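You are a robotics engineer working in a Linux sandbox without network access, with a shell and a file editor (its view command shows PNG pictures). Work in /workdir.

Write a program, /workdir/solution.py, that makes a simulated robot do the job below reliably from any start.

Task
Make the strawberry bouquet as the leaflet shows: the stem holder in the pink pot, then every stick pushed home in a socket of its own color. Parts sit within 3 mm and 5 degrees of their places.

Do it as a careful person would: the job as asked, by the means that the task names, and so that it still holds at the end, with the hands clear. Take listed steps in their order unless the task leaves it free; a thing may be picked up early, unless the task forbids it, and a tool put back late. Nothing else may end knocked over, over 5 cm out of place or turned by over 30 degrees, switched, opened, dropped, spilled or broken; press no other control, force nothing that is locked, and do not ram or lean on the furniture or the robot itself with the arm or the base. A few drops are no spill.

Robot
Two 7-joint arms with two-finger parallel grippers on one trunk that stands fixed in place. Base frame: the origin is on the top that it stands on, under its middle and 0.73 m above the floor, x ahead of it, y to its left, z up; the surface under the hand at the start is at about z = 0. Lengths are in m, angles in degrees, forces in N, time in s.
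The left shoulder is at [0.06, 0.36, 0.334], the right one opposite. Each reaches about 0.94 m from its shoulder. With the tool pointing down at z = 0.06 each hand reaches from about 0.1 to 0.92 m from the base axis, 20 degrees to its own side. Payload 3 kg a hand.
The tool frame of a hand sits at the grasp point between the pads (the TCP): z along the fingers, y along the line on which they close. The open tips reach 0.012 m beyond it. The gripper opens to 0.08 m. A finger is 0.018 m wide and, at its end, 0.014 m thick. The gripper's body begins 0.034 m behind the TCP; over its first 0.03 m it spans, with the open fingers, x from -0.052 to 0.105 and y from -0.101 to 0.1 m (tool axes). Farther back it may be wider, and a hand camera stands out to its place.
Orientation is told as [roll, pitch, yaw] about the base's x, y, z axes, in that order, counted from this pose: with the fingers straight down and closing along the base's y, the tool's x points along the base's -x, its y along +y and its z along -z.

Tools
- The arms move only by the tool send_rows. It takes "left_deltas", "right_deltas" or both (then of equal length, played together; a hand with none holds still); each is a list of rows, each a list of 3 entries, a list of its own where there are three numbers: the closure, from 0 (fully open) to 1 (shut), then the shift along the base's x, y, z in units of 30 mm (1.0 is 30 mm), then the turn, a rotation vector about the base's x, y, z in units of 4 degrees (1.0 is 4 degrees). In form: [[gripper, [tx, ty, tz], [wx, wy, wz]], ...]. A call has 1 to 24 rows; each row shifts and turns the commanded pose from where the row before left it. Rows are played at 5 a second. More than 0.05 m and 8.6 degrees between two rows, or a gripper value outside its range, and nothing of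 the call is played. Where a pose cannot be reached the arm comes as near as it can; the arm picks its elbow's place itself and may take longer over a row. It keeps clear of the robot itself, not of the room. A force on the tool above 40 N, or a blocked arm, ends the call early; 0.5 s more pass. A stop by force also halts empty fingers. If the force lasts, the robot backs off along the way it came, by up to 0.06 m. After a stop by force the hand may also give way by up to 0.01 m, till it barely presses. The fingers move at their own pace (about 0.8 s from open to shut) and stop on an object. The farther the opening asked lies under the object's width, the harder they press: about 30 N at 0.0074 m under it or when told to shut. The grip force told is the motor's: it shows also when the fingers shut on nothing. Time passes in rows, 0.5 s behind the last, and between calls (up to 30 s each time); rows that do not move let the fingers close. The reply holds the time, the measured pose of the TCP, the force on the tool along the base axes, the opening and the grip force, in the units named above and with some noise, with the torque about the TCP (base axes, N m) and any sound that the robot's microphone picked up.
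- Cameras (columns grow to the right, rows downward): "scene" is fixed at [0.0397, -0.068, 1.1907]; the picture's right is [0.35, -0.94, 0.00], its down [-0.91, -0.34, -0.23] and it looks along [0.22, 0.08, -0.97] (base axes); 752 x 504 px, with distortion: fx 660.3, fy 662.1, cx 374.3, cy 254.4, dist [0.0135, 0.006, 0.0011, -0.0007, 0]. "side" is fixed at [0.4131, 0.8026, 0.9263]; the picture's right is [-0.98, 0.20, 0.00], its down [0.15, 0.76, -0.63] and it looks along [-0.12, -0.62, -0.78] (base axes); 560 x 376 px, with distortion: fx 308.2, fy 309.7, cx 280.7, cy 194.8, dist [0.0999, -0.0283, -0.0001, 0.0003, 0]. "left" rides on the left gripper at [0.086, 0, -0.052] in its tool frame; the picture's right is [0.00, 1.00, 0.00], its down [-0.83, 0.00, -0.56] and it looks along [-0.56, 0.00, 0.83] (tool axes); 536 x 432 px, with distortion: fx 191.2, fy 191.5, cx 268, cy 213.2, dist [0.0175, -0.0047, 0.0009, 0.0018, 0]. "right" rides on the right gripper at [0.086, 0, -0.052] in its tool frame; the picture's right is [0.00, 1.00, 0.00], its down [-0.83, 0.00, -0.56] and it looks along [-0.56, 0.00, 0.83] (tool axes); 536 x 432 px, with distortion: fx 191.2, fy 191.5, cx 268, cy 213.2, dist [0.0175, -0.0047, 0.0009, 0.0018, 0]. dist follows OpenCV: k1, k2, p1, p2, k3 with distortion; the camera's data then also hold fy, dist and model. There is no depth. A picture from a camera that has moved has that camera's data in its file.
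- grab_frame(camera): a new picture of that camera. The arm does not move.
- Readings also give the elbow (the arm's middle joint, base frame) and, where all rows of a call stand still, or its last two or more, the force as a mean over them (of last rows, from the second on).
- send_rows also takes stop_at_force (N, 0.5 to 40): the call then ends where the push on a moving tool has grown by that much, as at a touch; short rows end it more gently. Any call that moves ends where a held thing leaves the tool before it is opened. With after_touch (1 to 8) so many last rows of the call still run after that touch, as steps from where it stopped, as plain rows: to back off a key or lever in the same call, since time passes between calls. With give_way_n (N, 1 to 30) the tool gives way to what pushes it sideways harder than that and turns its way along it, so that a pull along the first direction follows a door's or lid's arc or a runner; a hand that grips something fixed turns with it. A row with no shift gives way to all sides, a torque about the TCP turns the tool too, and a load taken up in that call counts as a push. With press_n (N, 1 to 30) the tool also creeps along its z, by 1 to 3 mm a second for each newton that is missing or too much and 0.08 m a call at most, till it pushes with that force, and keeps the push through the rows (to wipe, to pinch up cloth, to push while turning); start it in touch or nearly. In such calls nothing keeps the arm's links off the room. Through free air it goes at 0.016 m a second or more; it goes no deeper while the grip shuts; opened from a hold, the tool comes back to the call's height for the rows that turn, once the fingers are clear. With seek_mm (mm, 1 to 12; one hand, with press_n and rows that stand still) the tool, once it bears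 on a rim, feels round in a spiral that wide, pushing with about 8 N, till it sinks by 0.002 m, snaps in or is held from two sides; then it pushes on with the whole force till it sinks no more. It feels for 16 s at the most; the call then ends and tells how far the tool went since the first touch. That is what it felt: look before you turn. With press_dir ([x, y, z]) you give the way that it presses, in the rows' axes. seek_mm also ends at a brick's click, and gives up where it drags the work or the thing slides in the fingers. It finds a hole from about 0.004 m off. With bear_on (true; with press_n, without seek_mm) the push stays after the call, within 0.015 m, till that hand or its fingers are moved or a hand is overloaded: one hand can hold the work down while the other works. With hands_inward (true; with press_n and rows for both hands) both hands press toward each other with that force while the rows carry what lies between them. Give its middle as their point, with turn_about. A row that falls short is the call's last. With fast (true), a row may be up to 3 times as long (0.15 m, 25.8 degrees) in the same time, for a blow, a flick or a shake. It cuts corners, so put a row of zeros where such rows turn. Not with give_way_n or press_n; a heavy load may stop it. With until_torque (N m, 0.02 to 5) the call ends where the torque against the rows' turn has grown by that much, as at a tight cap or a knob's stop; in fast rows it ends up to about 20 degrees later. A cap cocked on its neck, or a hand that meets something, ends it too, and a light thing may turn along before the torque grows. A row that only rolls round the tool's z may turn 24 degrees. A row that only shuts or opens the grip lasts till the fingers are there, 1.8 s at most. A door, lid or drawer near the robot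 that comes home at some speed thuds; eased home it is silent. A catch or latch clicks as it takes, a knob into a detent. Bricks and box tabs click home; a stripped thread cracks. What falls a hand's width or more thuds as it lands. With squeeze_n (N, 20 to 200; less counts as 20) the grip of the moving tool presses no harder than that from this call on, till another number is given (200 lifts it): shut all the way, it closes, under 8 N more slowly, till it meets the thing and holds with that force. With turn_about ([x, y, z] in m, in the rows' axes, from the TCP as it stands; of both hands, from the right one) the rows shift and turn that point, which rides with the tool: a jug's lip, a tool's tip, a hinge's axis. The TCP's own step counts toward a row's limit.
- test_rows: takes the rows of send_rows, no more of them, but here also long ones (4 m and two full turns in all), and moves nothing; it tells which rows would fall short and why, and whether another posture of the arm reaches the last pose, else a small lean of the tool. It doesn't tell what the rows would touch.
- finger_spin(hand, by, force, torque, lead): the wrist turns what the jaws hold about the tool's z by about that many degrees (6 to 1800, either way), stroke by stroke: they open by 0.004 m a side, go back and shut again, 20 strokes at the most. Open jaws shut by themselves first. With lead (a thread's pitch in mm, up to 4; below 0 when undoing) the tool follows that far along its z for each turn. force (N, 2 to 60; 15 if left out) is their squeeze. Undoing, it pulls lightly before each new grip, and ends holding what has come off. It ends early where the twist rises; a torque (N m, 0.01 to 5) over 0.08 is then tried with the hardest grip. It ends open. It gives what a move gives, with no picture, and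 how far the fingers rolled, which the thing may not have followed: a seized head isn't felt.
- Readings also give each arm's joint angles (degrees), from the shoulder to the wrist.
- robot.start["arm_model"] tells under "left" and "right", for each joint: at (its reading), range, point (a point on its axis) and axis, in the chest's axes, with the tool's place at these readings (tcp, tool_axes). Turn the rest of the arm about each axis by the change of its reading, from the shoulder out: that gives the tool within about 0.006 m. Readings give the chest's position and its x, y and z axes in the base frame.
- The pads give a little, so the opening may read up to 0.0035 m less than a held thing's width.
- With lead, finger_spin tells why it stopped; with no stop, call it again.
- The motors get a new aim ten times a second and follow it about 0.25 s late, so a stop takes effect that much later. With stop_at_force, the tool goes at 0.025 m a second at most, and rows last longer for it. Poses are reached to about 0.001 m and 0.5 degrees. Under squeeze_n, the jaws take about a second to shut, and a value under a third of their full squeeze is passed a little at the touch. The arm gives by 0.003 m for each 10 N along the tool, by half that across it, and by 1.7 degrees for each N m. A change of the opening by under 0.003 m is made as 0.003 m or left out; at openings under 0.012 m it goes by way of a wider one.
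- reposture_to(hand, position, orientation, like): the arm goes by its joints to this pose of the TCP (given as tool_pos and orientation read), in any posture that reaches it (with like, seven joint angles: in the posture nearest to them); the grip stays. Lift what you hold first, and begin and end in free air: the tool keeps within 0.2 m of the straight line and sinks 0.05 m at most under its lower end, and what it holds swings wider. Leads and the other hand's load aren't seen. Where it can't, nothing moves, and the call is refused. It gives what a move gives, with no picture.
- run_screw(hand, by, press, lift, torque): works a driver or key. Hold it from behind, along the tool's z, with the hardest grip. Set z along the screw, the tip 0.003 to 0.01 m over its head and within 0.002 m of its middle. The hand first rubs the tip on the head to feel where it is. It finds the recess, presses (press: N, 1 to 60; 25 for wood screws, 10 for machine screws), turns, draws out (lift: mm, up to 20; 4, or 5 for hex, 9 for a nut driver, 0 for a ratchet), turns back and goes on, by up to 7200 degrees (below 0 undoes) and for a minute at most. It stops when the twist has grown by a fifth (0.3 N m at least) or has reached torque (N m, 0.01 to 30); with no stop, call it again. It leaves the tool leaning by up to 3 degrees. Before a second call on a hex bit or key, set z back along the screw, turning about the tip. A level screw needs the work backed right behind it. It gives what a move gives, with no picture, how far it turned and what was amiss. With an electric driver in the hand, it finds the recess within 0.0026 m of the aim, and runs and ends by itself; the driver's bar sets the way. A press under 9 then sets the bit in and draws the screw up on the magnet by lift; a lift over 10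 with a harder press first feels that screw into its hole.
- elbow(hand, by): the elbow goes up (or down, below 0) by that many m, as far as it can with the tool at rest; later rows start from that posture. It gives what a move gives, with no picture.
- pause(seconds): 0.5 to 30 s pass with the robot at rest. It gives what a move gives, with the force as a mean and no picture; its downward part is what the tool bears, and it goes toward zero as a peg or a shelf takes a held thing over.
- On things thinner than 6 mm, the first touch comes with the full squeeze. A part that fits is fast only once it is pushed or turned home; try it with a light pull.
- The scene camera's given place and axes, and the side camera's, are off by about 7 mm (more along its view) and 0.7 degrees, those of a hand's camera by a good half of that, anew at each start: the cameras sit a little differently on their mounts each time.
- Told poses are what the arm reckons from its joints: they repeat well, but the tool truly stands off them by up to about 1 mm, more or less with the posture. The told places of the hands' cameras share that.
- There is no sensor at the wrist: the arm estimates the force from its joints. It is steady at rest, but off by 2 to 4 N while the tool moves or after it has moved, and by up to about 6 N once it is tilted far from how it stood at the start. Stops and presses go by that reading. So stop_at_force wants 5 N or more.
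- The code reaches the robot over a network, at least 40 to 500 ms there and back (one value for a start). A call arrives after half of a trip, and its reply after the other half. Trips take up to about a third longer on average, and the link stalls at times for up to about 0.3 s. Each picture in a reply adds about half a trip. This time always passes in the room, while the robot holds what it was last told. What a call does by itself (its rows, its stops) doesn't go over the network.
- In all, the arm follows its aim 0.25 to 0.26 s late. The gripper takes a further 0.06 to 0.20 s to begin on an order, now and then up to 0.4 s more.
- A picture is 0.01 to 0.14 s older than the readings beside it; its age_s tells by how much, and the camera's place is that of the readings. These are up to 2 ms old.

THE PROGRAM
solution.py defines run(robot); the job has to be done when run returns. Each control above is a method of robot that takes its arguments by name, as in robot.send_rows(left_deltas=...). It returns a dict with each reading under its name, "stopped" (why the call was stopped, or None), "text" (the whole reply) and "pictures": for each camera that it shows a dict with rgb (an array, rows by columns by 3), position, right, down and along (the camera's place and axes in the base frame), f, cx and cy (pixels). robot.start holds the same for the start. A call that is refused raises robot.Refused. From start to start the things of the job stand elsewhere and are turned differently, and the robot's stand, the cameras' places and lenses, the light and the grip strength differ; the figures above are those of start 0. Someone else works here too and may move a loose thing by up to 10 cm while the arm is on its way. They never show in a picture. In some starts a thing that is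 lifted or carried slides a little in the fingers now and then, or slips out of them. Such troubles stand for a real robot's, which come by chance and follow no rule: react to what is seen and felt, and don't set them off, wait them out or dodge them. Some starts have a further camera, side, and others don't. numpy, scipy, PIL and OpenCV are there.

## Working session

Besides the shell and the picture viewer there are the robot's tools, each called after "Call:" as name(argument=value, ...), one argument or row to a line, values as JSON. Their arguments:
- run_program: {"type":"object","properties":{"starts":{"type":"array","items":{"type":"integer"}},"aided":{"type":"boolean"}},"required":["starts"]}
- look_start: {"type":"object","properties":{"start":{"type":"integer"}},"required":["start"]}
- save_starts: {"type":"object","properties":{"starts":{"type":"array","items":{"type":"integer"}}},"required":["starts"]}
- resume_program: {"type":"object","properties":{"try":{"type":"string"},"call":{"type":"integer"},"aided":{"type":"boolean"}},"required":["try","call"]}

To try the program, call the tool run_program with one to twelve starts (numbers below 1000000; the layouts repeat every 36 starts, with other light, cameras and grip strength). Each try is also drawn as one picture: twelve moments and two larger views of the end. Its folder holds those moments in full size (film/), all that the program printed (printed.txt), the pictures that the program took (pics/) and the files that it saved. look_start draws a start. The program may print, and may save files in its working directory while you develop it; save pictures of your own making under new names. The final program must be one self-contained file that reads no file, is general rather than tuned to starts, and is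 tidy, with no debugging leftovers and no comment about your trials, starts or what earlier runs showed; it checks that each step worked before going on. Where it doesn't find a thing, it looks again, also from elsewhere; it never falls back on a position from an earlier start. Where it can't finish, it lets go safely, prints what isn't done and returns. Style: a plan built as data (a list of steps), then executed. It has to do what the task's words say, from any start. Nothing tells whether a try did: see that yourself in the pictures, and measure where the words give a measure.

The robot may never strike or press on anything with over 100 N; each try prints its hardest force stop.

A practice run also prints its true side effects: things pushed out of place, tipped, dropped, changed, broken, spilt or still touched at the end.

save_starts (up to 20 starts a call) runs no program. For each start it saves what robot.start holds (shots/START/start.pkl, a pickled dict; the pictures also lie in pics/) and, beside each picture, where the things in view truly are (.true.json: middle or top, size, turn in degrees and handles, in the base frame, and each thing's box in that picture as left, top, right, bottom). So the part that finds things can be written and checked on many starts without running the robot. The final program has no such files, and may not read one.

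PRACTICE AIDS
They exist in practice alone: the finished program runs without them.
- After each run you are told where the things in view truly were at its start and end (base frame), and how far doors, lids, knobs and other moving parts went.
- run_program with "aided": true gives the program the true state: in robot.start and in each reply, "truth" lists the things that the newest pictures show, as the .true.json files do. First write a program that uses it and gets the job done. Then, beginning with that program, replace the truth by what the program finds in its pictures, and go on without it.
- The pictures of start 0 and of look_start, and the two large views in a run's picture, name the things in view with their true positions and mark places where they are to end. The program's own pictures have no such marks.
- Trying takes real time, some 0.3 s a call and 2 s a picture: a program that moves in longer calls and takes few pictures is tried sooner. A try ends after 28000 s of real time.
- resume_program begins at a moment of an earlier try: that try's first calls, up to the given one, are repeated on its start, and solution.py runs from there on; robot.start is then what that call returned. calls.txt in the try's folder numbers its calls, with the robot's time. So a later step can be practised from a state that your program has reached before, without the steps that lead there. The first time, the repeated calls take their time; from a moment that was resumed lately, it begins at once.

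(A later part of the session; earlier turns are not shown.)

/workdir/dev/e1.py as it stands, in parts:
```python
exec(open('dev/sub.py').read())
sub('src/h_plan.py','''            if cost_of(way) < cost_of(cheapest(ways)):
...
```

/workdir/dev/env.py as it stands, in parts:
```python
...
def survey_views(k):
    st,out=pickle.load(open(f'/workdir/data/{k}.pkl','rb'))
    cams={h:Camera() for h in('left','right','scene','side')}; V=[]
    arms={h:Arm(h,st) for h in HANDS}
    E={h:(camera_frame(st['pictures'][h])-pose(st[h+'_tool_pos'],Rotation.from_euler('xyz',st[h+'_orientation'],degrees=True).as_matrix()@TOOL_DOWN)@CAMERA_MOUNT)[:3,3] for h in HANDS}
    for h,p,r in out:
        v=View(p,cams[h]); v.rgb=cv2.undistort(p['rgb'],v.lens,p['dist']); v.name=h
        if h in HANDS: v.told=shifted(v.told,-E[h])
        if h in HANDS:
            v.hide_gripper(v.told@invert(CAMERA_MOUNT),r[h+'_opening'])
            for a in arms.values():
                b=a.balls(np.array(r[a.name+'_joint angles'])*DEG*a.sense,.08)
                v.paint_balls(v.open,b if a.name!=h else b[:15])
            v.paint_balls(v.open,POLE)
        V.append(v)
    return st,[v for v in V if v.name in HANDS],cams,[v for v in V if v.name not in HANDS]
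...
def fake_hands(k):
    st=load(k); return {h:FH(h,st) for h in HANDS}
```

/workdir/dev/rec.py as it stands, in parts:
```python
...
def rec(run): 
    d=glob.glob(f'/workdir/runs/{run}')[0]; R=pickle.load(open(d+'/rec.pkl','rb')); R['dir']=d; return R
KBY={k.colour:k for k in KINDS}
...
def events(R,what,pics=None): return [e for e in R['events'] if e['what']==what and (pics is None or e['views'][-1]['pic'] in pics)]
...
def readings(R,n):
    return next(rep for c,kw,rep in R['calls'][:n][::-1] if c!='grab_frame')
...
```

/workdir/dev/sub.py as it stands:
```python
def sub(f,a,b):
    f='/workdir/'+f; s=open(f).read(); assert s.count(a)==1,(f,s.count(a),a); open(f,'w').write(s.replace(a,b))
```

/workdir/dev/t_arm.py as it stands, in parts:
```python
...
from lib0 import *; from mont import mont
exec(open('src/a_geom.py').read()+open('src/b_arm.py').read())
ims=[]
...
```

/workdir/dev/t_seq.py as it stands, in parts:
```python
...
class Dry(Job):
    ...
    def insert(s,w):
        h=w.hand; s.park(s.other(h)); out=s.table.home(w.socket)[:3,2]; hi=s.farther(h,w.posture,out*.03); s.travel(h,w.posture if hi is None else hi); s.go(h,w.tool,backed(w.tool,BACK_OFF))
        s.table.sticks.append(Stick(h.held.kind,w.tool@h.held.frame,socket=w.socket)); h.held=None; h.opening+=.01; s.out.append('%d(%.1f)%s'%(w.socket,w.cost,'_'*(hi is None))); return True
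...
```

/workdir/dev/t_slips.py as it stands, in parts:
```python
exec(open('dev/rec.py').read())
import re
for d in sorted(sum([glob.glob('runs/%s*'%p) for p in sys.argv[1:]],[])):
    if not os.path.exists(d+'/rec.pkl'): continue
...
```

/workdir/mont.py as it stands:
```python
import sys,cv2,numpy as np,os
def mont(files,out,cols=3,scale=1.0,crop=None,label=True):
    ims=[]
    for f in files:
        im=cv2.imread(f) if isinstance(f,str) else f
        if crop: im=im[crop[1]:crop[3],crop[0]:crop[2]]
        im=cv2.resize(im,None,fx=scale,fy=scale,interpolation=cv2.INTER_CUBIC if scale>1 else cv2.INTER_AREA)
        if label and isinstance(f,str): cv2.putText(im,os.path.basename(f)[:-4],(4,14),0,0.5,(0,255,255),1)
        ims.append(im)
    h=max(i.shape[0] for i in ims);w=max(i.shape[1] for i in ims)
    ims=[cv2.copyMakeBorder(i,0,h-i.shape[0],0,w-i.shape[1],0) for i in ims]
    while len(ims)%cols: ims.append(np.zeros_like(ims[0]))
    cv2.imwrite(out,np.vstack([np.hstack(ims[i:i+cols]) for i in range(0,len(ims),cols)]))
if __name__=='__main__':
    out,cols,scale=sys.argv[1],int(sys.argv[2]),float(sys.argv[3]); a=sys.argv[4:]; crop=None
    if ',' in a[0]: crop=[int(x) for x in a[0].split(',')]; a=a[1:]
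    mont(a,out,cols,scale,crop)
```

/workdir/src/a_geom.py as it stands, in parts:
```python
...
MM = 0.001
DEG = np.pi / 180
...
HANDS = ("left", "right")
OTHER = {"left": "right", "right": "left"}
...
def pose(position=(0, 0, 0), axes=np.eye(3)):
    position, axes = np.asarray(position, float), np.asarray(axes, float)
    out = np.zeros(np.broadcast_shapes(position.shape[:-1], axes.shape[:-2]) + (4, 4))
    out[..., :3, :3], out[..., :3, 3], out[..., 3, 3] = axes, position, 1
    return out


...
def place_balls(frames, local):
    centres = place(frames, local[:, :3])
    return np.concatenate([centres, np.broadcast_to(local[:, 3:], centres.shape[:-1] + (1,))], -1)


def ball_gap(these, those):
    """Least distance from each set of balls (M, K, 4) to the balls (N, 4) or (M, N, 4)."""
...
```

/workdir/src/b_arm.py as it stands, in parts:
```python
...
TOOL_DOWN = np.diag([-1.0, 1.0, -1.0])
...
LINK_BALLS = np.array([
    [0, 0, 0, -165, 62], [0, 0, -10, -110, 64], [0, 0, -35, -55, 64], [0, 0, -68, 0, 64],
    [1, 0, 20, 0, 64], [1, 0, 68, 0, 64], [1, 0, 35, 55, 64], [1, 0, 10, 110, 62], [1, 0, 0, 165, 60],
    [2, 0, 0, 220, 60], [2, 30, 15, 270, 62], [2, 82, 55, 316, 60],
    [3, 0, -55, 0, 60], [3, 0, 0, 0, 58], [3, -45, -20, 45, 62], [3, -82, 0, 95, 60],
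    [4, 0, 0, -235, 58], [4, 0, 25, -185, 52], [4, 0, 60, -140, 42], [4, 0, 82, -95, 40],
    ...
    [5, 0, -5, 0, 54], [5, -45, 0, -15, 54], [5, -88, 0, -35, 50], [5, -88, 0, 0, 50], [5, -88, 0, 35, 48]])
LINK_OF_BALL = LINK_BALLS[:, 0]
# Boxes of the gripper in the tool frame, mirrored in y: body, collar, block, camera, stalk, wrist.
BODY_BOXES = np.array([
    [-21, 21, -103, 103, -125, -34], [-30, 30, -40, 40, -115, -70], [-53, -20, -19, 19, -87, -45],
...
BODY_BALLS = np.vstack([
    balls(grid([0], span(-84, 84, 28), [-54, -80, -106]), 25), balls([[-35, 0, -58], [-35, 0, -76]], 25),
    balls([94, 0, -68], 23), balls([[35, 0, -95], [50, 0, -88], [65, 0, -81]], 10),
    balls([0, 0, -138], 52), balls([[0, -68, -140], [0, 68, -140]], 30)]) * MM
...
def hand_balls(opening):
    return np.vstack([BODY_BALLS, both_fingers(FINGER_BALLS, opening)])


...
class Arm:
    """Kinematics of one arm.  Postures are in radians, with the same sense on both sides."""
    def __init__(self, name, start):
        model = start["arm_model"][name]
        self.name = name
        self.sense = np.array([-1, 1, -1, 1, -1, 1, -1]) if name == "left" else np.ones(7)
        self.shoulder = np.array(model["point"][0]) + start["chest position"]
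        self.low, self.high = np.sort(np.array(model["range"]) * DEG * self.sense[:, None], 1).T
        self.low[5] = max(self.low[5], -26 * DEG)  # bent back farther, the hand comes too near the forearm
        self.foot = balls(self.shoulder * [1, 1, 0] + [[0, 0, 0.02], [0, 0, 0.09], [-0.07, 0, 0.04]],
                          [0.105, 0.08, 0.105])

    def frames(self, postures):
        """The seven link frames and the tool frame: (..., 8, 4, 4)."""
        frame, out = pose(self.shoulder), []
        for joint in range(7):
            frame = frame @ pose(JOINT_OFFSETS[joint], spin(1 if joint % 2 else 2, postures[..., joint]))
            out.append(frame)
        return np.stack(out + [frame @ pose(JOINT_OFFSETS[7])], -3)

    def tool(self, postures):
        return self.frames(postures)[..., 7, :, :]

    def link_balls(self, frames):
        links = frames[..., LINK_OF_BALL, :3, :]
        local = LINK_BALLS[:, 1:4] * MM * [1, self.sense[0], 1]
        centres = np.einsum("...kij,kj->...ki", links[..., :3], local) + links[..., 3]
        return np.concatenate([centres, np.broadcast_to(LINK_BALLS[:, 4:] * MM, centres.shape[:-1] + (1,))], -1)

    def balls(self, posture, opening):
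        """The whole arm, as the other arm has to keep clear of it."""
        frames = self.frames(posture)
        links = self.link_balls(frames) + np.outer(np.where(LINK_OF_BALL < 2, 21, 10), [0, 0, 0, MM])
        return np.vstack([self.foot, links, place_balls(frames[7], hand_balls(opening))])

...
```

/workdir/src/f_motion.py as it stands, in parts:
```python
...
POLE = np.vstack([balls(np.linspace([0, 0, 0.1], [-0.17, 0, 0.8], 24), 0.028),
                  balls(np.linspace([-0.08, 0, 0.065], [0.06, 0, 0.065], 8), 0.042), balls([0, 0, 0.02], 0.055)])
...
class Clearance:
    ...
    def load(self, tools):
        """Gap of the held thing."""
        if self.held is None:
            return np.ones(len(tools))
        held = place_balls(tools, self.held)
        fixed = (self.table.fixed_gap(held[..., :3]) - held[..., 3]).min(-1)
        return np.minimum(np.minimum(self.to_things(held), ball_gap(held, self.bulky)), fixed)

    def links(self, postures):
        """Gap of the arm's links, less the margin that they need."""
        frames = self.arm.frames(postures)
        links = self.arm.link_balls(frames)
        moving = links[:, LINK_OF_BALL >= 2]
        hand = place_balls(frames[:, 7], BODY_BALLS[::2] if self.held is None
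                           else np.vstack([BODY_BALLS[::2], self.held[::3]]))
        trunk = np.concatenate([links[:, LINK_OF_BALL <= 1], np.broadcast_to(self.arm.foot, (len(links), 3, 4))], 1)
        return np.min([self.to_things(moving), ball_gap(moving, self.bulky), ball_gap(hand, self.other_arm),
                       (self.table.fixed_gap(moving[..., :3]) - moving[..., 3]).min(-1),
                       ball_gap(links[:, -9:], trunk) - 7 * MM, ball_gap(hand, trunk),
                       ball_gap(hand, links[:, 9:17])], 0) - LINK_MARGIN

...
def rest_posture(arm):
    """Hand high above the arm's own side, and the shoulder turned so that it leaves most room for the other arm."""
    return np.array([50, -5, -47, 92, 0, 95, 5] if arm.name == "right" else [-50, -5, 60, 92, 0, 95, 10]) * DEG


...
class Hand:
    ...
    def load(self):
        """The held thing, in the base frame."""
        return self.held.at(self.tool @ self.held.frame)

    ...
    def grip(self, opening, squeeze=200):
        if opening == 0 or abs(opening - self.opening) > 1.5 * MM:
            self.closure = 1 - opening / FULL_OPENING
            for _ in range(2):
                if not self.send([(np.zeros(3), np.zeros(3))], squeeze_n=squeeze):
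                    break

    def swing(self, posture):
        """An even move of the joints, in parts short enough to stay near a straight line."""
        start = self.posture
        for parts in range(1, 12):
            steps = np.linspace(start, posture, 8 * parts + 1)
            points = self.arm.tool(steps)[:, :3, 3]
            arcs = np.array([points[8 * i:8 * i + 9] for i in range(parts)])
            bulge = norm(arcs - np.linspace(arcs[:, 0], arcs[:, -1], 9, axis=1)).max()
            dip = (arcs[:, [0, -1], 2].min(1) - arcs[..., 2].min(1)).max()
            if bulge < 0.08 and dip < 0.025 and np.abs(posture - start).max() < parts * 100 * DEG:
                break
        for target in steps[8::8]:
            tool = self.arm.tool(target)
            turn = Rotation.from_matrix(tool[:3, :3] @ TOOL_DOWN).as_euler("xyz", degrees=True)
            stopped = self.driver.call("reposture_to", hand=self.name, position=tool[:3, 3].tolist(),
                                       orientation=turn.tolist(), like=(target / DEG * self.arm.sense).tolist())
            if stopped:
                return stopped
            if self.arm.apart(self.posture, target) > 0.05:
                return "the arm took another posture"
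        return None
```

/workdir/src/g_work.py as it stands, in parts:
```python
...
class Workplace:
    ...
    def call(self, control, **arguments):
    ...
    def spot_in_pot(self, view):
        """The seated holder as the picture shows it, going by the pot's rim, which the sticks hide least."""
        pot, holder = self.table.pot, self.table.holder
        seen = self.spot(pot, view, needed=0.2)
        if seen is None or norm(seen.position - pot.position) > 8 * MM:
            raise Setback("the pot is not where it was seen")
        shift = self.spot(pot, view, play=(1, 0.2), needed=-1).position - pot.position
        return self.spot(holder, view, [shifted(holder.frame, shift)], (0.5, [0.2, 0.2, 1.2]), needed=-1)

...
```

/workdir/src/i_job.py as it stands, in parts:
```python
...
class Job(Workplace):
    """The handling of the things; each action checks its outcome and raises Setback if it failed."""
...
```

View /workdir/v/a.png

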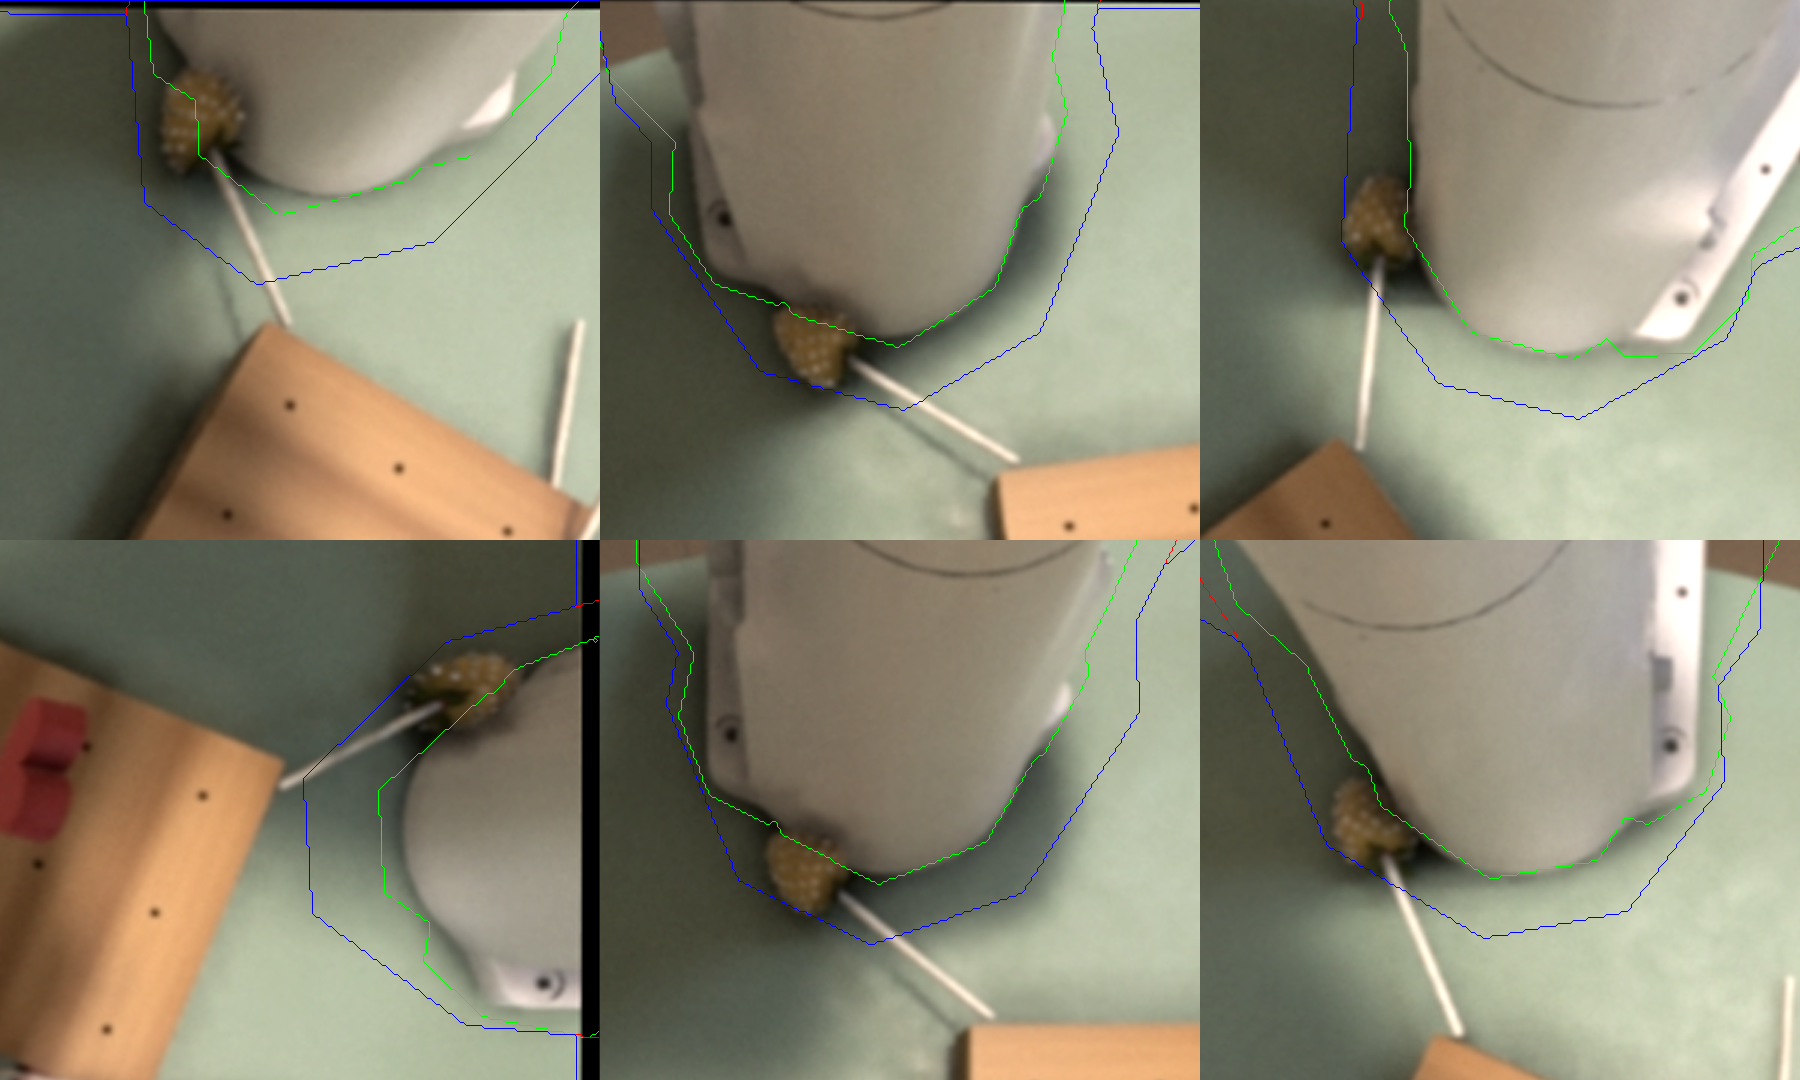

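```bash
cd /workdir && cat > /tmp/e.py <<'E'
exec(open('dev/sub.py').read())
sub('src/b_arm.py','''        self.foot = balls(self.shoulder * [1, 1, 0] + [[0, 0, 0.02], [0, 0, 0.09], [-0.07, 0, 0.04]],
                          [0.105, 0.08, 0.105])
''','''        self.foot = place_balls(pose(self.shoulder * [1, 1, 0]), FOOT_BALLS)
''')
sub('src/b_arm.py','''LINK_OF_BALL = LINK_BALLS[:, 0]
''','''LINK_OF_BALL = LINK_BALLS[:, 0]
FOOT_BALLS = np.array([[0, 0, 20, 74], [0, 0, 85, 74], [-20, 60, 0, 44], [-20, -60, 0, 44], [-85, 0, 40, 105]]) * MM
''')
sub('src/f_motion.py','np.broadcast_to(self.arm.foot, (len(links), 3, 4))','np.tile(self.arm.foot, (len(links), 1, 1))')
E
python3 /tmp/e.py; cat dev/t_retab.py; grep -n "\[:15\]\|9:17\|-9:" src/*.py
```

```text
exec(open('/workdir/dev/env.py').read())
for k in map(int,sys.argv[1:]):
    st,V,_,_=survey_views(k); T=read_table(V,[],Full(0))
    pickle.dump(dict(walls=(T.right,T.left,T.front),pot=T.pot.frame,holder=T.holder.frame,leaflet=T.leaflet.frame,racks=[r.frame for r in T.racks],sticks=[(KINDS.index(s.kind),s.frame,s.racked) for s in T.sticks]),open(f'/workdir/data/T{k}.pkl','wb')); print(k,len(T.sticks))
src/f_motion.py:54:                       ball_gap(links[:, -9:], trunk) - 7 * MM, ball_gap(hand, trunk),
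src/f_motion.py:55:                       ball_gap(hand, links[:, 9:17])], 0) - LINK_MARGIN
src/g_work.py:108:                                 hand.balls()[:15], *loads])
```

```bash
cd /workdir && cat > /tmp/e.py <<'E'
exec(open('dev/sub.py').read())
sub('src/g_work.py','hand.balls()[:15]','hand.balls()[:len(FOOT_BALLS) + 12]')
E
python3 /tmp/e.py; sed -i 's/b\[:15\]/b[:17]/' dev/env.py; cat > dev/t_ref.py <<'E'
exec(open('dev/rec.py').read())
from collections import Counter
for d in sorted(sum([glob.glob('runs/%s*'%p) for p in sys.argv[1:]],[])):
    if not os.path.exists(d+'/rec.pkl'): continue
    R=pickle.load(open(d+'/rec.pkl','rb')); A={h:Arm(h,R['start']) for h in HANDS}; seen=Counter(); out=[]
    for e in events(R,'stop'):
        if e['call']!='reposture_to': continue
        rep=readings(R,e['calls']); h=e['args']['hand']; a=A[h]; q0=np.array(rep[h+'_joint angles'])*DEG*a.sense; q1=np.array(e['args']['like'])*DEG*a.sense
        key=(h,tuple((q1/DEG/15).round()))
        seen[key]+=1
        if seen[key]==1:
            o=A[OTHER[h]]; qo=np.array(rep[o.name+'_joint angles'])*DEG*o.sense
            Q=np.linspace(q0,q1,20); L=a.link_balls(a.frames(Q)); Hb=place_balls(a.tool(Q),BODY_BALLS); tr=np.concatenate([L[:,LINK_OF_BALL<=1],np.tile(a.foot,(20,1,1))],1)
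            g=[ball_gap(np.concatenate([L,Hb],1),o.balls(qo,.05)),ball_gap(L[:,-9:],tr),ball_gap(Hb,tr),ball_gap(Hb,L[:,9:17])]
            out.append((key,'%s %s>%s %s gaps %s %s'%(h[0],(q0/DEG).round().astype(int).tolist(),(q1/DEG).round().astype(int).tolist(),np.round(e['args']['position'],2),[(int(x.min()*1e3),int(x[-1]*1e3)) for x in g],e['text'][9:30])))
    for k,l in out: print(d[9:],'x%d'%seen[k],l.replace(', ',','))
E
python3 dev/t_ref.py 036 | cut -c1-220 | head -50
```

```text
start191 x1 r [75,-19,10,158,-57,62,13]>[46,45,44,113,-122,149,-3] [0.33 0.14 0.33] gaps [(25,25),(94,259),(193,324),(49,49)] it found no way there
start191 x1 r [35,-28,30,154,-53,4,28]>[27,-45,53,164,-134,-20,7] [ 0.12 -0.07  0.21] gaps [(146,235),(33,33),(41,41),(179,179)] it found no way there
start191 x1 r [13,-34,54,140,-82,-1,12]>[7,-45,75,158,-128,-20,24] [ 0.13 -0.05  0.16] gaps [(94,215),(59,59),(60,60),(179,179)] it found no way there
start191 x1 r [38,-37,38,149,-81,0,-5]>[20,-45,54,166,-123,-20,27] [ 0.13 -0.06  0.2 ] gaps [(123,227),(38,38),(37,37),(179,179)] it found no way there
start193 x1 r [48,-45,-15,168,-84,125,20]>[100,10,-6,168,-76,140,28] [ 0.24 -0.17  0.35] gaps [(67,105),(41,43),(65,65),(85,85)] it found no way there
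start193 x1 l [-54,-40,-22,110,29,102,-36]>[-58,-45,-32,164,78,118,-51] [0.24 0.21 0.53] gaps [(29,62),(33,33),(115,115),(152,152)] it found no way there
start194 x1 l [-5,3,-37,87,-50,65,-80]>[-60,60,-18,52,17,132,1] [ 0.29 -0.15  0.19] gaps [(23,36),(371,371),(366,366),(89,89)] it found no way there
start194 x1 r [-28,3,45,152,-76,1,-57]>[-89,18,88,150,-152,-5,-111] [ 0.43 -0.26  0.16] gaps [(461,526),(76,84),(114,114),(201,201)] it found no way there
start194 x1 r [-46,6,29,128,-121,-4,-113]>[-56,29,65,153,-138,-24,-130] [ 0.28 -0.13  0.16] gaps [(401,401),(88,88),(66,66),(173,173)] it found no way there
start195 x1 r [90,-30,-3,166,-44,116,-19]>[103,22,-12,165,-116,124,-43] [ 0.26 -0.02  0.25] gaps [(33,91),(42,42),(16,137),(135,142)] it found no way there
start199 x1 r [29,-40,38,159,-46,7,-168]>[13,-47,58,160,-121,1,-194] [0.22 0.   0.26] gaps [(123,186),(41,60),(111,111),(207,207)] it found no way there
start199 x1 r [20,-10,2,136,-30,144,39]>[-6,2,56,159,-63,173,47] [ 0.26 -0.28  0.48] gaps [(61,74),(43,43),(64,64),(30,30)] it found no way there
start199 x1 r [38,-24,17,133,-65,13,-47]>[31,-34,24,168,-124,-18,23] [ 0.16 -0.07  0.22] gaps [(148,265),(49,49),(45,45),(183,183)] it found no way there
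start199 x1 r [40,-35,29,150,-77,10,-18]>[33,-44,44,166,-112,-12,28] [ 0.11 -0.02  0.24] gaps [(150,193),(35,35),(68,68),(191,191)] it found no way there
start199 x1 r [19,-4,34,132,-71,29,-116]>[-28,-41,56,165,-143,8,-190] [ 0.4  -0.27  0.22] gaps [(219,402),(16,16),(90,90),(214,214)] it found no way there
start199 x1 r [32,-44,40,167,-134,-20,-173]>[45,-34,22,151,-85,-4,-99] [0.15 0.1  0.42] gaps [(130,130),(28,108),(37,239),(180,201)] it found no way there
start199 x1 r [40,-35,36,167,-135,-20,-192]>[36,-38,18,154,-58,19,-103] [0.33 0.02 0.44] gaps [(149,236),(31,108),(54,265),(180,217)] it found no way there
start199 x1 r [38,-35,24,146,-114,1,-147]>[31,-43,29,146,-71,30,-76] [0.31 0.04 0.52] gaps [(152,180),(125,127),(206,266),(207,216)] it found no way there
start199 x1 r [25,-49,46,156,-158,-22,-187]>[41,-45,28,160,-93,2,-95] [0.16 0.05 0.37] gaps [(159,161),(61,61),(83,175),(176,208)] it found no way there
start199 x2 r [36,-44,22,133,-153,-12,-167]>[41,-33,17,134,-82,-3,-128] [0.22 0.13 0.6 ] gaps [(127,128),(185,185),(244,342),(191,202)] it found no way there
start199 x1 r [36,-44,22,133,-153,-12,-167]>[44,-26,13,137,-54,-3,-93] [0.27 0.14 0.56] gaps [(102,102),(176,186),(239,358),(191,202)] it found no way there
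start199 x1 r [36,-44,22,133,-153,-12,-167]>[27,-34,25,134,-75,9,-118] [0.32 0.1  0.59] gaps [(126,155),(180,181),(245,348),(191,215)] it found no way there
start199 x2 r [36,-44,22,133,-153,-12,-167]>[40,-34,18,136,-86,-6,-147] [0.21 0.12 0.57] gaps [(128,128),(173,173),(241,301),(191,198)] it found no way there
start199 x1 r [36,-44,22,133,-153,-12,-167]>[8,-9,46,132,-70,20,-91] [0.4  0.13 0.37] gaps [(131,192),(177,178),(244,340),(191,216)] it found no way there
start199 x1 r [36,-44,22,133,-153,-12,-167]>[44,-34,14,136,-74,-4,-96] [0.23 0.12 0.61] gaps [(124,124),(178,178),(239,343),(191,201)] it found no way there
start199 x1 r [36,-44,22,133,-153,-12,-167]>[48,-29,12,141,-79,-10,-101] [0.21 0.13 0.51] gaps [(140,146),(158,158),(230,309),(191,194)] it found no way there
start199 x1 r [36,-44,22,133,-153,-12,-167]>[24,-27,16,134,-107,21,-109] [ 0.47 -0.    0.54] gaps [(184,275),(191,191),(249,340),(191,218)] it found no way there
start199 x1 r [36,-44,22,133,-153,-12,-167]>[40,-37,9,137,-84,13,-160] [0.34 0.04 0.61] gaps [(164,181),(176,176),(249,322),(191,219)] it found no way there
start199 x1 r [36,-44,22,133,-153,-12,-167]>[34,-35,23,134,-82,4,-131] [0.26 0.12 0.6 ] gaps [(114,117),(182,182),(246,343),(191,211)] it found no way there
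start199 x1 r [8,-42,8,141,-98,-20,-101]>[19,-40,24,151,-37,20,-62] [ 0.4  -0.04  0.47] gaps [(295,302),(134,134),(246,246),(180,221)] it found no way there
start199 x1 r [8,-42,8,141,-98,-20,-101]>[22,-45,3,152,-11,11,-7] [ 0.46 -0.16  0.56] gaps [(341,416),(147,179),(275,307),(180,217)] it found no way there
start199 x1 r [8,-42,8,141,-98,-20,-101]>[8,-65,14,151,-23,26,-152] [ 0.39 -0.21  0.64] gaps [(350,396),(143,159),(275,300),(180,229)] it found no way there
start199 x1 r [8,-42,8,141,-98,-20,-101]>[30,-43,-1,140,-55,23,-137] [ 0.46 -0.13  0.63] gaps [(349,363),(161,180),(275,364),(180,227)] it found no way there
start199 x1 r [8,-42,8,141,-98,-20,-101]>[10,-31,20,143,-10,14,-116] [ 0.5  -0.08  0.52] gaps [(332,349),(156,208),(275,329),(180,220)] it found no way there
start199 x1 r [8,-42,8,141,-98,-20,-101]>[20,-46,10,140,-60,28,-137] [ 0.44 -0.14  0.64] gaps [(347,350),(159,169),(275,346),(180,229)] it found no way there
start199 x1 r [8,-42,8,141,-98,-20,-101]>[40,-31,-20,130,-43,27,-7] [ 0.57 -0.21  0.61] gaps [(350,472),(161,227),(275,388),(180,229)] it found no way there
start199 x1 r [8,-42,8,141,-98,-20,-101]>[14,-46,11,145,-42,0,-32] [ 0.43 -0.1   0.65] gaps [(331,388),(151,163),(275,300),(180,206)] it found no way there
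start199 x1 r [8,-42,8,141,-98,-20,-101]>[26,-36,1,135,-43,20,-127] [ 0.5  -0.13  0.64] gaps [(349,355),(161,208),(275,394),(180,224)] it found no way there
start199 x1 r [8,-42,8,141,-98,-20,-101]>[18,-48,12,143,-33,15,-147] [ 0.42 -0.11  0.65] gaps [(329,330),(155,180),(275,347),(180,221)] it found no way there
start199 x1 r [8,-42,8,141,-98,-20,-101]>[-10,-48,15,138,-47,22,-32] [ 0.49 -0.29  0.68] gaps [(353,451),(160,187),(275,325),(180,226)] it found no way there
start199 x1 r [8,-42,8,141,-98,-20,-101]>[20,-33,-1,137,-25,20,-2] [ 0.54 -0.19  0.59] gaps [(348,448),(161,218),(275,371),(180,225)] it found no way there
start199 x1 r [8,-42,8,141,-98,-20,-101]>[1,-38,6,147,-18,27,-7] [ 0.53 -0.31  0.5 ] gaps [(353,458),(153,188),(275,304),(180,229)] it found no way there
start199 x1 r [8,-42,8,141,-98,-20,-101]>[48,-37,-15,127,-68,36,-114] [ 0.51 -0.15  0.68] gaps [(351,370),(161,219),(275,410),(180,218)] it found no way there
start199 x1 r [8,-42,8,141,-98,-20,-101]>[6,-35,16,147,-6,26,-96] [ 0.51 -0.18  0.47] gaps [(350,410),(152,198),(275,283),(180,216)] it found no way there
start199 x1 r [8,-42,8,141,-98,-20,-101]>[55,-43,0,165,-21,2,-143] [0.28 0.01 0.44] gaps [(249,249),(109,110),(252,252),(180,209)] it found no way there
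start199 x1 r [8,-42,8,141,-98,-20,-101]>[23,-30,11,138,-57,23,-137] [ 0.49 -0.06  0.53] gaps [(322,322),(161,182),(275,362),(180,227)] it found no way there
start199 x1 r [8,-42,8,141,-98,-20,-101]>[4,-48,13,144,-39,11,-32] [ 0.47 -0.18  0.65] gaps [(345,422),(154,171),(275,305),(180,218)] it found no way there
start199 x1 r [8,-42,8,141,-98,-20,-101]>[6,-36,10,135,-19,27,-7] [ 0.53 -0.21  0.61] gaps [(349,429),(161,232),(275,369),(180,229)] it found no way there
start199 x1 r [8,-42,8,141,-98,-20,-101]>[11,-26,17,121,-45,34,-147] [ 0.54 -0.1   0.65] gaps [(326,326),(161,248),(275,440),(180,233)] it found no way there
start199 x1 r [8,-42,8,141,-98,-20,-101]>[-25,-54,18,134,-25,36,-37] [ 0.46 -0.38  0.71] gaps [(353,430),(161,224),(275,342),(180,233)] it found no way there
```

```bash
cd /workdir && cat > dev/t_ref2.py <<'E'
exec(open('dev/rec.py').read())
ok=[];bad=[]
for d in sorted(sum([glob.glob('runs/%s*'%p) for p in ('030','031','034','035','036')],[])):
    if not os.path.exists(d+'/rec.pkl'): continue
    R=pickle.load(open(d+'/rec.pkl','rb')); A={h:Arm(h,R['start']) for h in HANDS}; last=R['start']
    for c,kw,rep in R['calls']:
        if c=='reposture_to':
            h=kw['hand']; s=A[h].sense; ok.append([np.array(last[h+'_joint angles'])*s,np.array(kw['like'])*s,np.array(rep[h+'_joint angles'])*s,np.full(7,rep['time_s']-last['time_s'])])
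        if c!='grab_frame': last=rep
    for e in events(R,'stop'):
        if e['call']!='reposture_to' or 'no way' not in e['text']: continue
        rep=readings(R,e['calls']); h=e['args']['hand']; s=A[h].sense
        bad.append([np.array(rep[h+'_joint angles'])*s,np.array(e['args']['like'])*s])
ok=np.array(ok); bad=np.array(bad); pickle.dump((ok,bad),open('/tmp/ref.pkl','wb')); print(len(ok),len(bad))
E
python3 dev/t_ref2.py; cat > /tmp/a.py <<'E'
import pickle,numpy as np,cv2,sys; sys.path.insert(0,'/workdir')
from mont import mont
ok,bad=pickle.load(open('/tmp/ref.pkl','rb')); ims=[]
for (i,j,lo) in ((5,6,(-40,-220)),(5,4,(-40,-170)),(3,5,(0,-40)),(1,3,(-100,0))):
    im=np.full((800,620,3),255,'u1'); sx=2.7; sy=790/({6:430,4:340,5:230,3:180}[j])
    def px(q): return int((q[i]-lo[0])*sx),int((q[j]-lo[1])*sy)
    for g in range(-200,220,20): cv2.line(im,(int((g-lo[0])*sx),0),(int((g-lo[0])*sx),800),(230,230,230)); cv2.putText(im,str(g),(int((g-lo[0])*sx),10),0,.35,(0,0,0)); cv2.putText(im,str(g),(0,int((g-lo[1])*sy)),0,.35,(0,0,0))
    for r in ok: cv2.circle(im,px(r[1]),1,(0,170,0),-1)
    for r in bad: cv2.circle(im,px(r[1]),3,(0,0,255),-1); cv2.circle(im,px(r[0]),4,(255,0,0),1)
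    cv2.putText(im,'q%d/q%d'%(i+1,j+1),(300,40),0,.7,(0,0,0),2); ims.append(im)
mont(ims,'v/a.png',4,.75)
E
python3 /tmp/a.py
```

```text
16614 155
```

View /workdir/v/a.png

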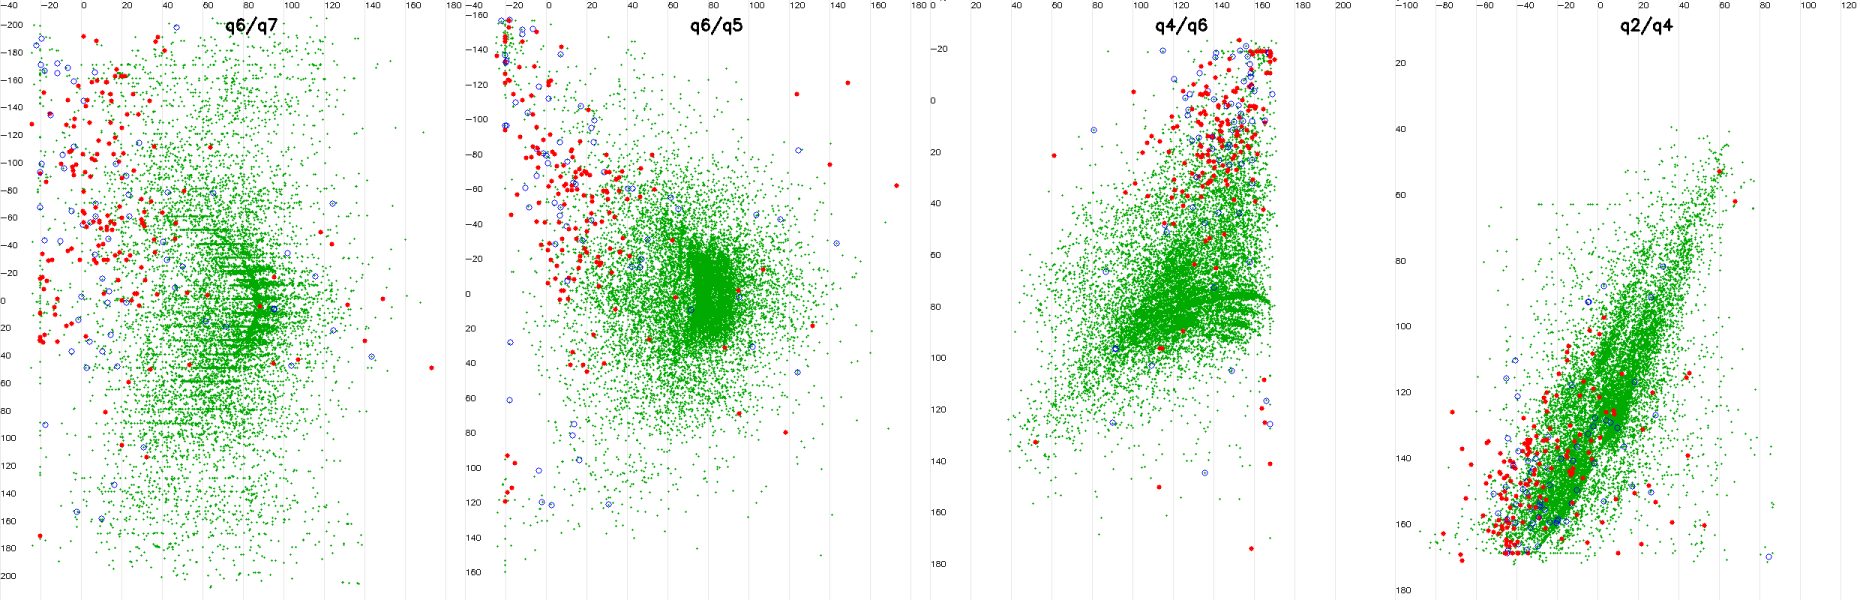

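```bash
cd /workdir && cat > /tmp/a.py <<'E'
exec(open('dev/rec.py').read())
ok,bad=pickle.load(open('/tmp/ref.pkl','rb'))
a=fake_hands(0)['right'].arm
def feats(P):
    out=[]
    for ch in np.array_split(P,len(P)//200+1):
        Q=np.linspace(ch[:,0],ch[:,1],7,axis=1).reshape(-1,7)*DEG; F=a.frames(Q); L=a.link_balls(F); H=place_balls(F[:,7],hand_balls(.03))
        f=[ball_gap(H,POLE),ball_gap(L[:,LINK_OF_BALL>=3],POLE),ball_gap(H,L[:,LINK_OF_BALL==4][:,:5]),ball_gap(H,L[:,LINK_OF_BALL<=3]),ball_gap(L[:,LINK_OF_BALL>=4][:,3:],L[:,LINK_OF_BALL<=1]),Q[:,5]/DEG/1e3,(a.high[3]-Q[:,3])/DEG/1e3,Q[:,1]/DEG/1e3]
        out.append(np.array(f).T.reshape(len(ch),7,-1).min(1))
    return np.vstack(out)*1e3
fo,fb=feats(ok[:,:2]),feats(bad); pickle.dump((fo,fb),open('/tmp/f.pkl','wb'))
_,u=np.unique((bad[:,0]/3).round(),axis=0,return_index=True); print(len(u))
for k,n in enumerate('hand-pole links-pole hand-forearm hand-upper wrist-base q6 q4room q2'.split()):
    e=np.percentile(fo[:,k],[0,.3,1,2,4,8,16,50,100]); e[0]-=99
    print(n,' '.join('<%.0f:%d/%d'%(x,b,o) for x,b,o in zip(e[1:],np.histogram(fb[u,k],e)[0],np.histogram(fo[:,k],e)[0])))
E
python3 /tmp/a.py; sed -n 85,175p src/b_arm.py
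```

```text
65
hand-pole <25:7/50 <58:11/117 <90:3/166 <138:6/332 <182:4/665 <243:3/1329 <443:18/5648 <1000:13/8307
links-pole <16:0/50 <30:4/117 <56:4/166 <107:16/332 <174:11/665 <228:4/1329 <317:11/5648 <610:15/8307
hand-forearm <23:2/50 <33:3/117 <39:1/166 <45:1/332 <49:1/665 <54:7/1329 <72:42/5648 <88:8/8307
hand-upper <34:4/50 <63:12/117 <90:12/166 <108:3/332 <124:4/665 <148:4/1329 <222:11/5647 <289:15/8308
wrist-base <21:1/50 <46:19/117 <74:9/166 <111:10/332 <140:8/665 <166:1/1329 <253:10/5648 <400:7/8307
q6 <-20:4/50 <-11:29/117 <5:12/161 <18:5/337 <30:1/663 <44:1/1330 <74:6/5649 <154:7/8307
q4room <5:2/50 <7:9/117 <9:6/166 <12:6/329 <15:9/657 <19:6/1336 <42:17/5651 <129:10/8308
q2 <-57:6/50 <-49:5/117 <-44:14/166 <-37:10/332 <-30:3/665 <-24:5/1321 <-5:8/5501 <86:14/8462
        for joint in range(7):
            frame = frame @ pose(JOINT_OFFSETS[joint], spin(1 if joint % 2 else 2, postures[..., joint]))
            out.append(frame)
        return np.stack(out + [frame @ pose(JOINT_OFFSETS[7])], -3)

    def tool(self, postures):
        return self.frames(postures)[..., 7, :, :]

    def link_balls(self, frames):
        links = frames[..., LINK_OF_BALL, :3, :]
        local = LINK_BALLS[:, 1:4] * MM * [1, self.sense[0], 1]
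        centres = np.einsum("...kij,kj->...ki", links[..., :3], local) + links[..., 3]
        return np.concatenate([centres, np.broadcast_to(LINK_BALLS[:, 4:] * MM, centres.shape[:-1] + (1,))], -1)

    def balls(self, posture, opening):
        """The whole arm, as the other arm has to keep clear of it."""
        frames = self.frames(posture)
        links = self.link_balls(frames) + np.outer(np.where(LINK_OF_BALL < 2, 21, 10), [0, 0, 0, MM])
        return np.vstack([self.foot, links, place_balls(frames[7], hand_balls(opening))])

    def probes(self, postures):
        """A few points of the arm, to measure how far it moves."""
        frames = self.frames(postures)
        tips = place(frames[..., 7, :, :], np.array([[0, 0, 0.1], [0.1, 0, -0.06], [0, 0.1, -0.06], [0, -0.1, -0.06]]))
        return np.concatenate([frames[..., 3:5, :3, 3], tips], -2)

    def apart(self, postures, others):
        return norm(self.probes(postures) - self.probes(others)).max(-1)

    def slack(self, postures):
        """How far the postures stay from the joint limits."""
        return np.minimum(postures - self.low, self.high - postures).min(-1)

    def solve(self, tools, step=5 * DEG, slack=6 * DEG):
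        """Postures for the tool poses, sampled over the last joint: (index of the pose, posture)."""
        tools = np.reshape(tools, (-1, 4, 4))
        last = np.arange(self.low[6] + slack, self.high[6] - slack, step)
        wrist = tools[:, None, :3, :3] @ spin(2, -last)
        back = np.einsum("nkji,nj->nki", wrist, self.shoulder - tools[:, :3, 3]) + JOINT_OFFSETS[6:].sum(0)
        (ux, _, uz), (fx, _, fz) = JOINT_OFFSETS[3:5]
        upper, fore = np.hypot(ux, uz), np.hypot(fx, fz)
        bend = ((back ** 2).sum(-1) - upper ** 2 - fore ** 2) / (2 * upper * fore)
        q4 = np.arccos(np.clip(bend, -1, 1)) + np.arctan2(ux, uz) - np.arctan2(fx, fz)
        side, ahead = uz * np.sin(q4) - ux * np.cos(q4) - fx, -(ux * np.sin(q4) + uz * np.cos(q4) + fz)
        reach = np.hypot(back[..., 0], back[..., 2])
        index, k = np.nonzero((np.abs(bend) < 0.96) & (np.abs(ahead) < reach) & (q4 < self.high[3] - slack))
        back, wrist, q4, side, ahead, reach = (v[index, k] for v in (back, wrist, q4, side, ahead, reach))
        found = []
        for flip in (1, -1):
            q6 = flip * np.arccos(ahead / reach) - np.arctan2(back[:, 0], back[:, 2])
            q6 = (q6 + np.pi / 2) % (2 * np.pi) - np.pi / 2
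            q5 = np.arctan2(-back[:, 1] * side, (np.cos(q6) * back[:, 0] + np.sin(q6) * back[:, 2]) * side)
            axes = wrist @ spin(1, -q6) @ spin(2, -q5) @ spin(1, -q4)
            for lean in (1, -1):
                found.append(np.stack([np.arctan2(lean * axes[:, 1, 2], lean * axes[:, 0, 2]),
                                       lean * np.arccos(np.clip(axes[:, 2, 2], -1, 1)),
                                       np.arctan2(lean * axes[:, 2, 1], -lean * axes[:, 2, 0]),
                                       q4, q5, q6, last[k]], 1))
        postures, index = np.concatenate(found), np.tile(index, 4)
        keep = (self.slack(postures) > slack) & (np.abs(postures[:, [0, 2]]).max(1) < 115 * DEG)
        return index[keep], postures[keep]

    def follow(self, posture, *goals, step=0.012):
        """The postures that the controller takes on straight moves, or None where it would fall short."""
        aims, trail = [self.tool(posture)], [posture]
        for goal in goals:
            start = aims[-1]
            shift, turn = offset(start, goal)
            aims += [between(start, goal, share) for share in span(0, 1, step / max(norm(shift), 0.15 * norm(turn), 1e-6))[1:]]
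        for aim in aims[1:]:
            q = trail[-1]
            for _ in range(2):
                frames = self.frames(q)
                axes = frames[np.arange(7), :3, [2, 1, 2, 1, 2, 1, 2]]
                jacobian = np.hstack([np.cross(axes, frames[7, :3, 3] - frames[:7, :3, 3]), axes]).T
                miss = np.concatenate(offset(frames[7], aim))
                q = q + jacobian.T @ np.linalg.solve(jacobian @ jacobian.T + 1e-6 * np.eye(6), miss)
            if self.slack(q) < 1.5 * DEG or np.abs(q - trail[-1]).max() > 14 * DEG or q[3] < 38 * DEG:
                return None
            trail.append(q)
        return np.array(trail)

    def strain(self, postures):
        """A cost that favours an upright elbow and joints well inside their ranges."""
        room = np.minimum(postures - self.low, self.high - postures)
        near_limit = np.exp(-room / (np.array([15, 15, 15, 5, 15, 12, 15]) * DEG)).sum(-1)
        leaning_back = np.exp(np.minimum((LEAN_BACK - postures[..., 1]) / (7 * DEG), 3))
        return postures[..., [0, 2, 4]] ** 2 @ [0.15, 0.3, 0.15] + 1.5 * near_limit + 0.7 * leaning_back
```

```bash
cd /workdir && cat > /tmp/a.py <<'E'
exec(open('dev/rec.py').read())
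from collections import Counter
for d in sorted(sum([glob.glob('runs/%s*'%p) for p in ('031','034','035','036')],[])):
    if not os.path.exists(d+'/rec.pkl'): continue
    R=pickle.load(open(d+'/rec.pkl','rb')); A={h:Arm(h,R['start']) for h in HANDS}; C=Counter(); last={}
    for e in events(R,'stop'):
        if e['call']!='reposture_to' or 'no way' not in e['text']: continue
        rep=readings(R,e['calls']); h=e['args']['hand']; k=(h,tuple((np.array(rep[h+'_joint angles'])/4).round())); C[k]+=1; last[k]=e
    for k,n in C.items():
        if n<3: continue
        e=last[k]; h=k[0]; a=A[h]; rep=readings(R,e['calls']); q=np.array(rep[h+'_joint angles'])*a.sense
        nx=next(((c,kw,r) for c,kw,r in R['calls'][e['calls']:] if kw.get('hand')==h or h+'_deltas' in kw),None)
        H=place_balls(a.tool(q*DEG),hand_balls(.03)); L=a.link_balls(a.frames(q*DEG))
        print(d[5:],n,h,q.round().astype(int).tolist(),rep[h+'_tool_pos'],a.tool(q*DEG)[:3,2].round(1),'op',rep[h+'_opening'],'pole %.0f %.0f'%(ball_gap(H[None],POLE)[0]*1e3,ball_gap(L[None],POLE)[0]*1e3),'next',nx and (nx[0][:4],(np.array(nx[2][h+'_joint angles'])*a.sense).round().astype(int).tolist()))
E
python3 /tmp/a.py | sed 's/, /,/g'
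```

```text
031_start97 6 right [13,-40,43,153,-138,-20,-69] [0.2244,-0.0341,0.2859] [ 0.5  0.4 -0.7] op 0.032 pole 113 151 next ('repo',[41,-30,14,163,-112,6,-103])
034_start152 3 right [52,4,11,128,120,3,47] [0.3843,0.1222,0.2767] [ 0.3  0.7 -0.7] op 0.0333 pole 275 221 next ('repo',[42,3,28,130,43,32,13])
035_start172 3 right [-23,-15,87,158,-150,-12,-174] [0.1742,-0.1182,0.105] [ 0.2  0.1 -1. ] op 0.0319 pole 52 144 next ('repo',[-1,-23,82,159,-153,-6,-171])
036_start199 12 right [36,-44,22,133,-153,-12,-167] [0.2146,0.0466,0.5586] [ 0.6  0.8 -0.2] op 0.0317 pole 152 167 next ('repo',[30,-29,12,139,-114,13,-132])
036_start199 47 right [8,-42,8,141,-98,-20,-101] [0.4095,-0.0929,0.5772] [ 0.8  0.5 -0.2] op 0.0323 pole 324 218 next ('repo',[42,-45,-6,115,-98,-20,-95])
036_start199 11 right [42,-45,-6,115,-98,-20,-95] [0.2501,-0.0677,0.8708] [0.5 0.8 0.3] op 0.0323 pole 261 225 next ('repo',[41,-40,-16,120,-105,-9,-108])
036_start199 13 right [-29,-45,9,158,-111,-15,-136] [0.451,-0.3688,0.4083] [ 0.9 -0.1 -0.5] op 0.0321 pole 432 140 next ('repo',[-13,-57,28,168,-141,-16,-57])
```

```bash
cd /workdir && cat build.sh; cat > /tmp/exp.py <<'E'

def run(robot):
    job = Job(robot); h = job.hands["right"]
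    job.call("reposture_to", hand="left", position=[0.573, 0.464, 0.525], orientation=[0, 0, 0], like=(rest_posture(job.hands["left"].arm) / DEG * job.hands["left"].arm.sense).tolist())
    def go(q):
        q = np.array(q) * DEG; tool = h.arm.tool(q); t = job.readings["time_s"]
        r = job.call("reposture_to", hand="right", position=tool[:3, 3].tolist(), orientation=Rotation.from_matrix(tool[:3, :3] @ TOOL_DOWN).as_euler("xyz", degrees=True).tolist(), like=(q / DEG).tolist())
        return "NO" if r else "ok%.0f/%.1fs" % (np.abs(h.posture - q).max() / DEG, job.readings["time_s"] - t)
    h.grip(0.032)
    mid = [20, -30, 10, 130, -40, 40, -60]
    for start, goals in (([8,-42,8,141,-98,-20,-101], ([19,-40,24,151,-37,20,-62], [30,-43,-1,140,-55,23,-137], [11,-26,17,121,-45,34,-147])),
                         ([36,-44,22,133,-153,-12,-167], ([41,-33,17,134,-82,-3,-128], [8,-9,46,132,-70,20,-91]))):
        for goal in goals:
            out = [go(mid)] + [go(q) for q in np.linspace(mid, start, 5)[1:]]
            out += ["|", go(goal)]
            if out[-1] == "NO":
                out += [go(q) for q in np.linspace(start, goal, 5)[1:]]
            print(*out)
E
bash build.sh /tmp/exp.py
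```

```text
cd /workdir; cat src/*.py $@ > solution.py; python3 -m py_compile solution.py && wc -l solution.py
2616 solution.py
```

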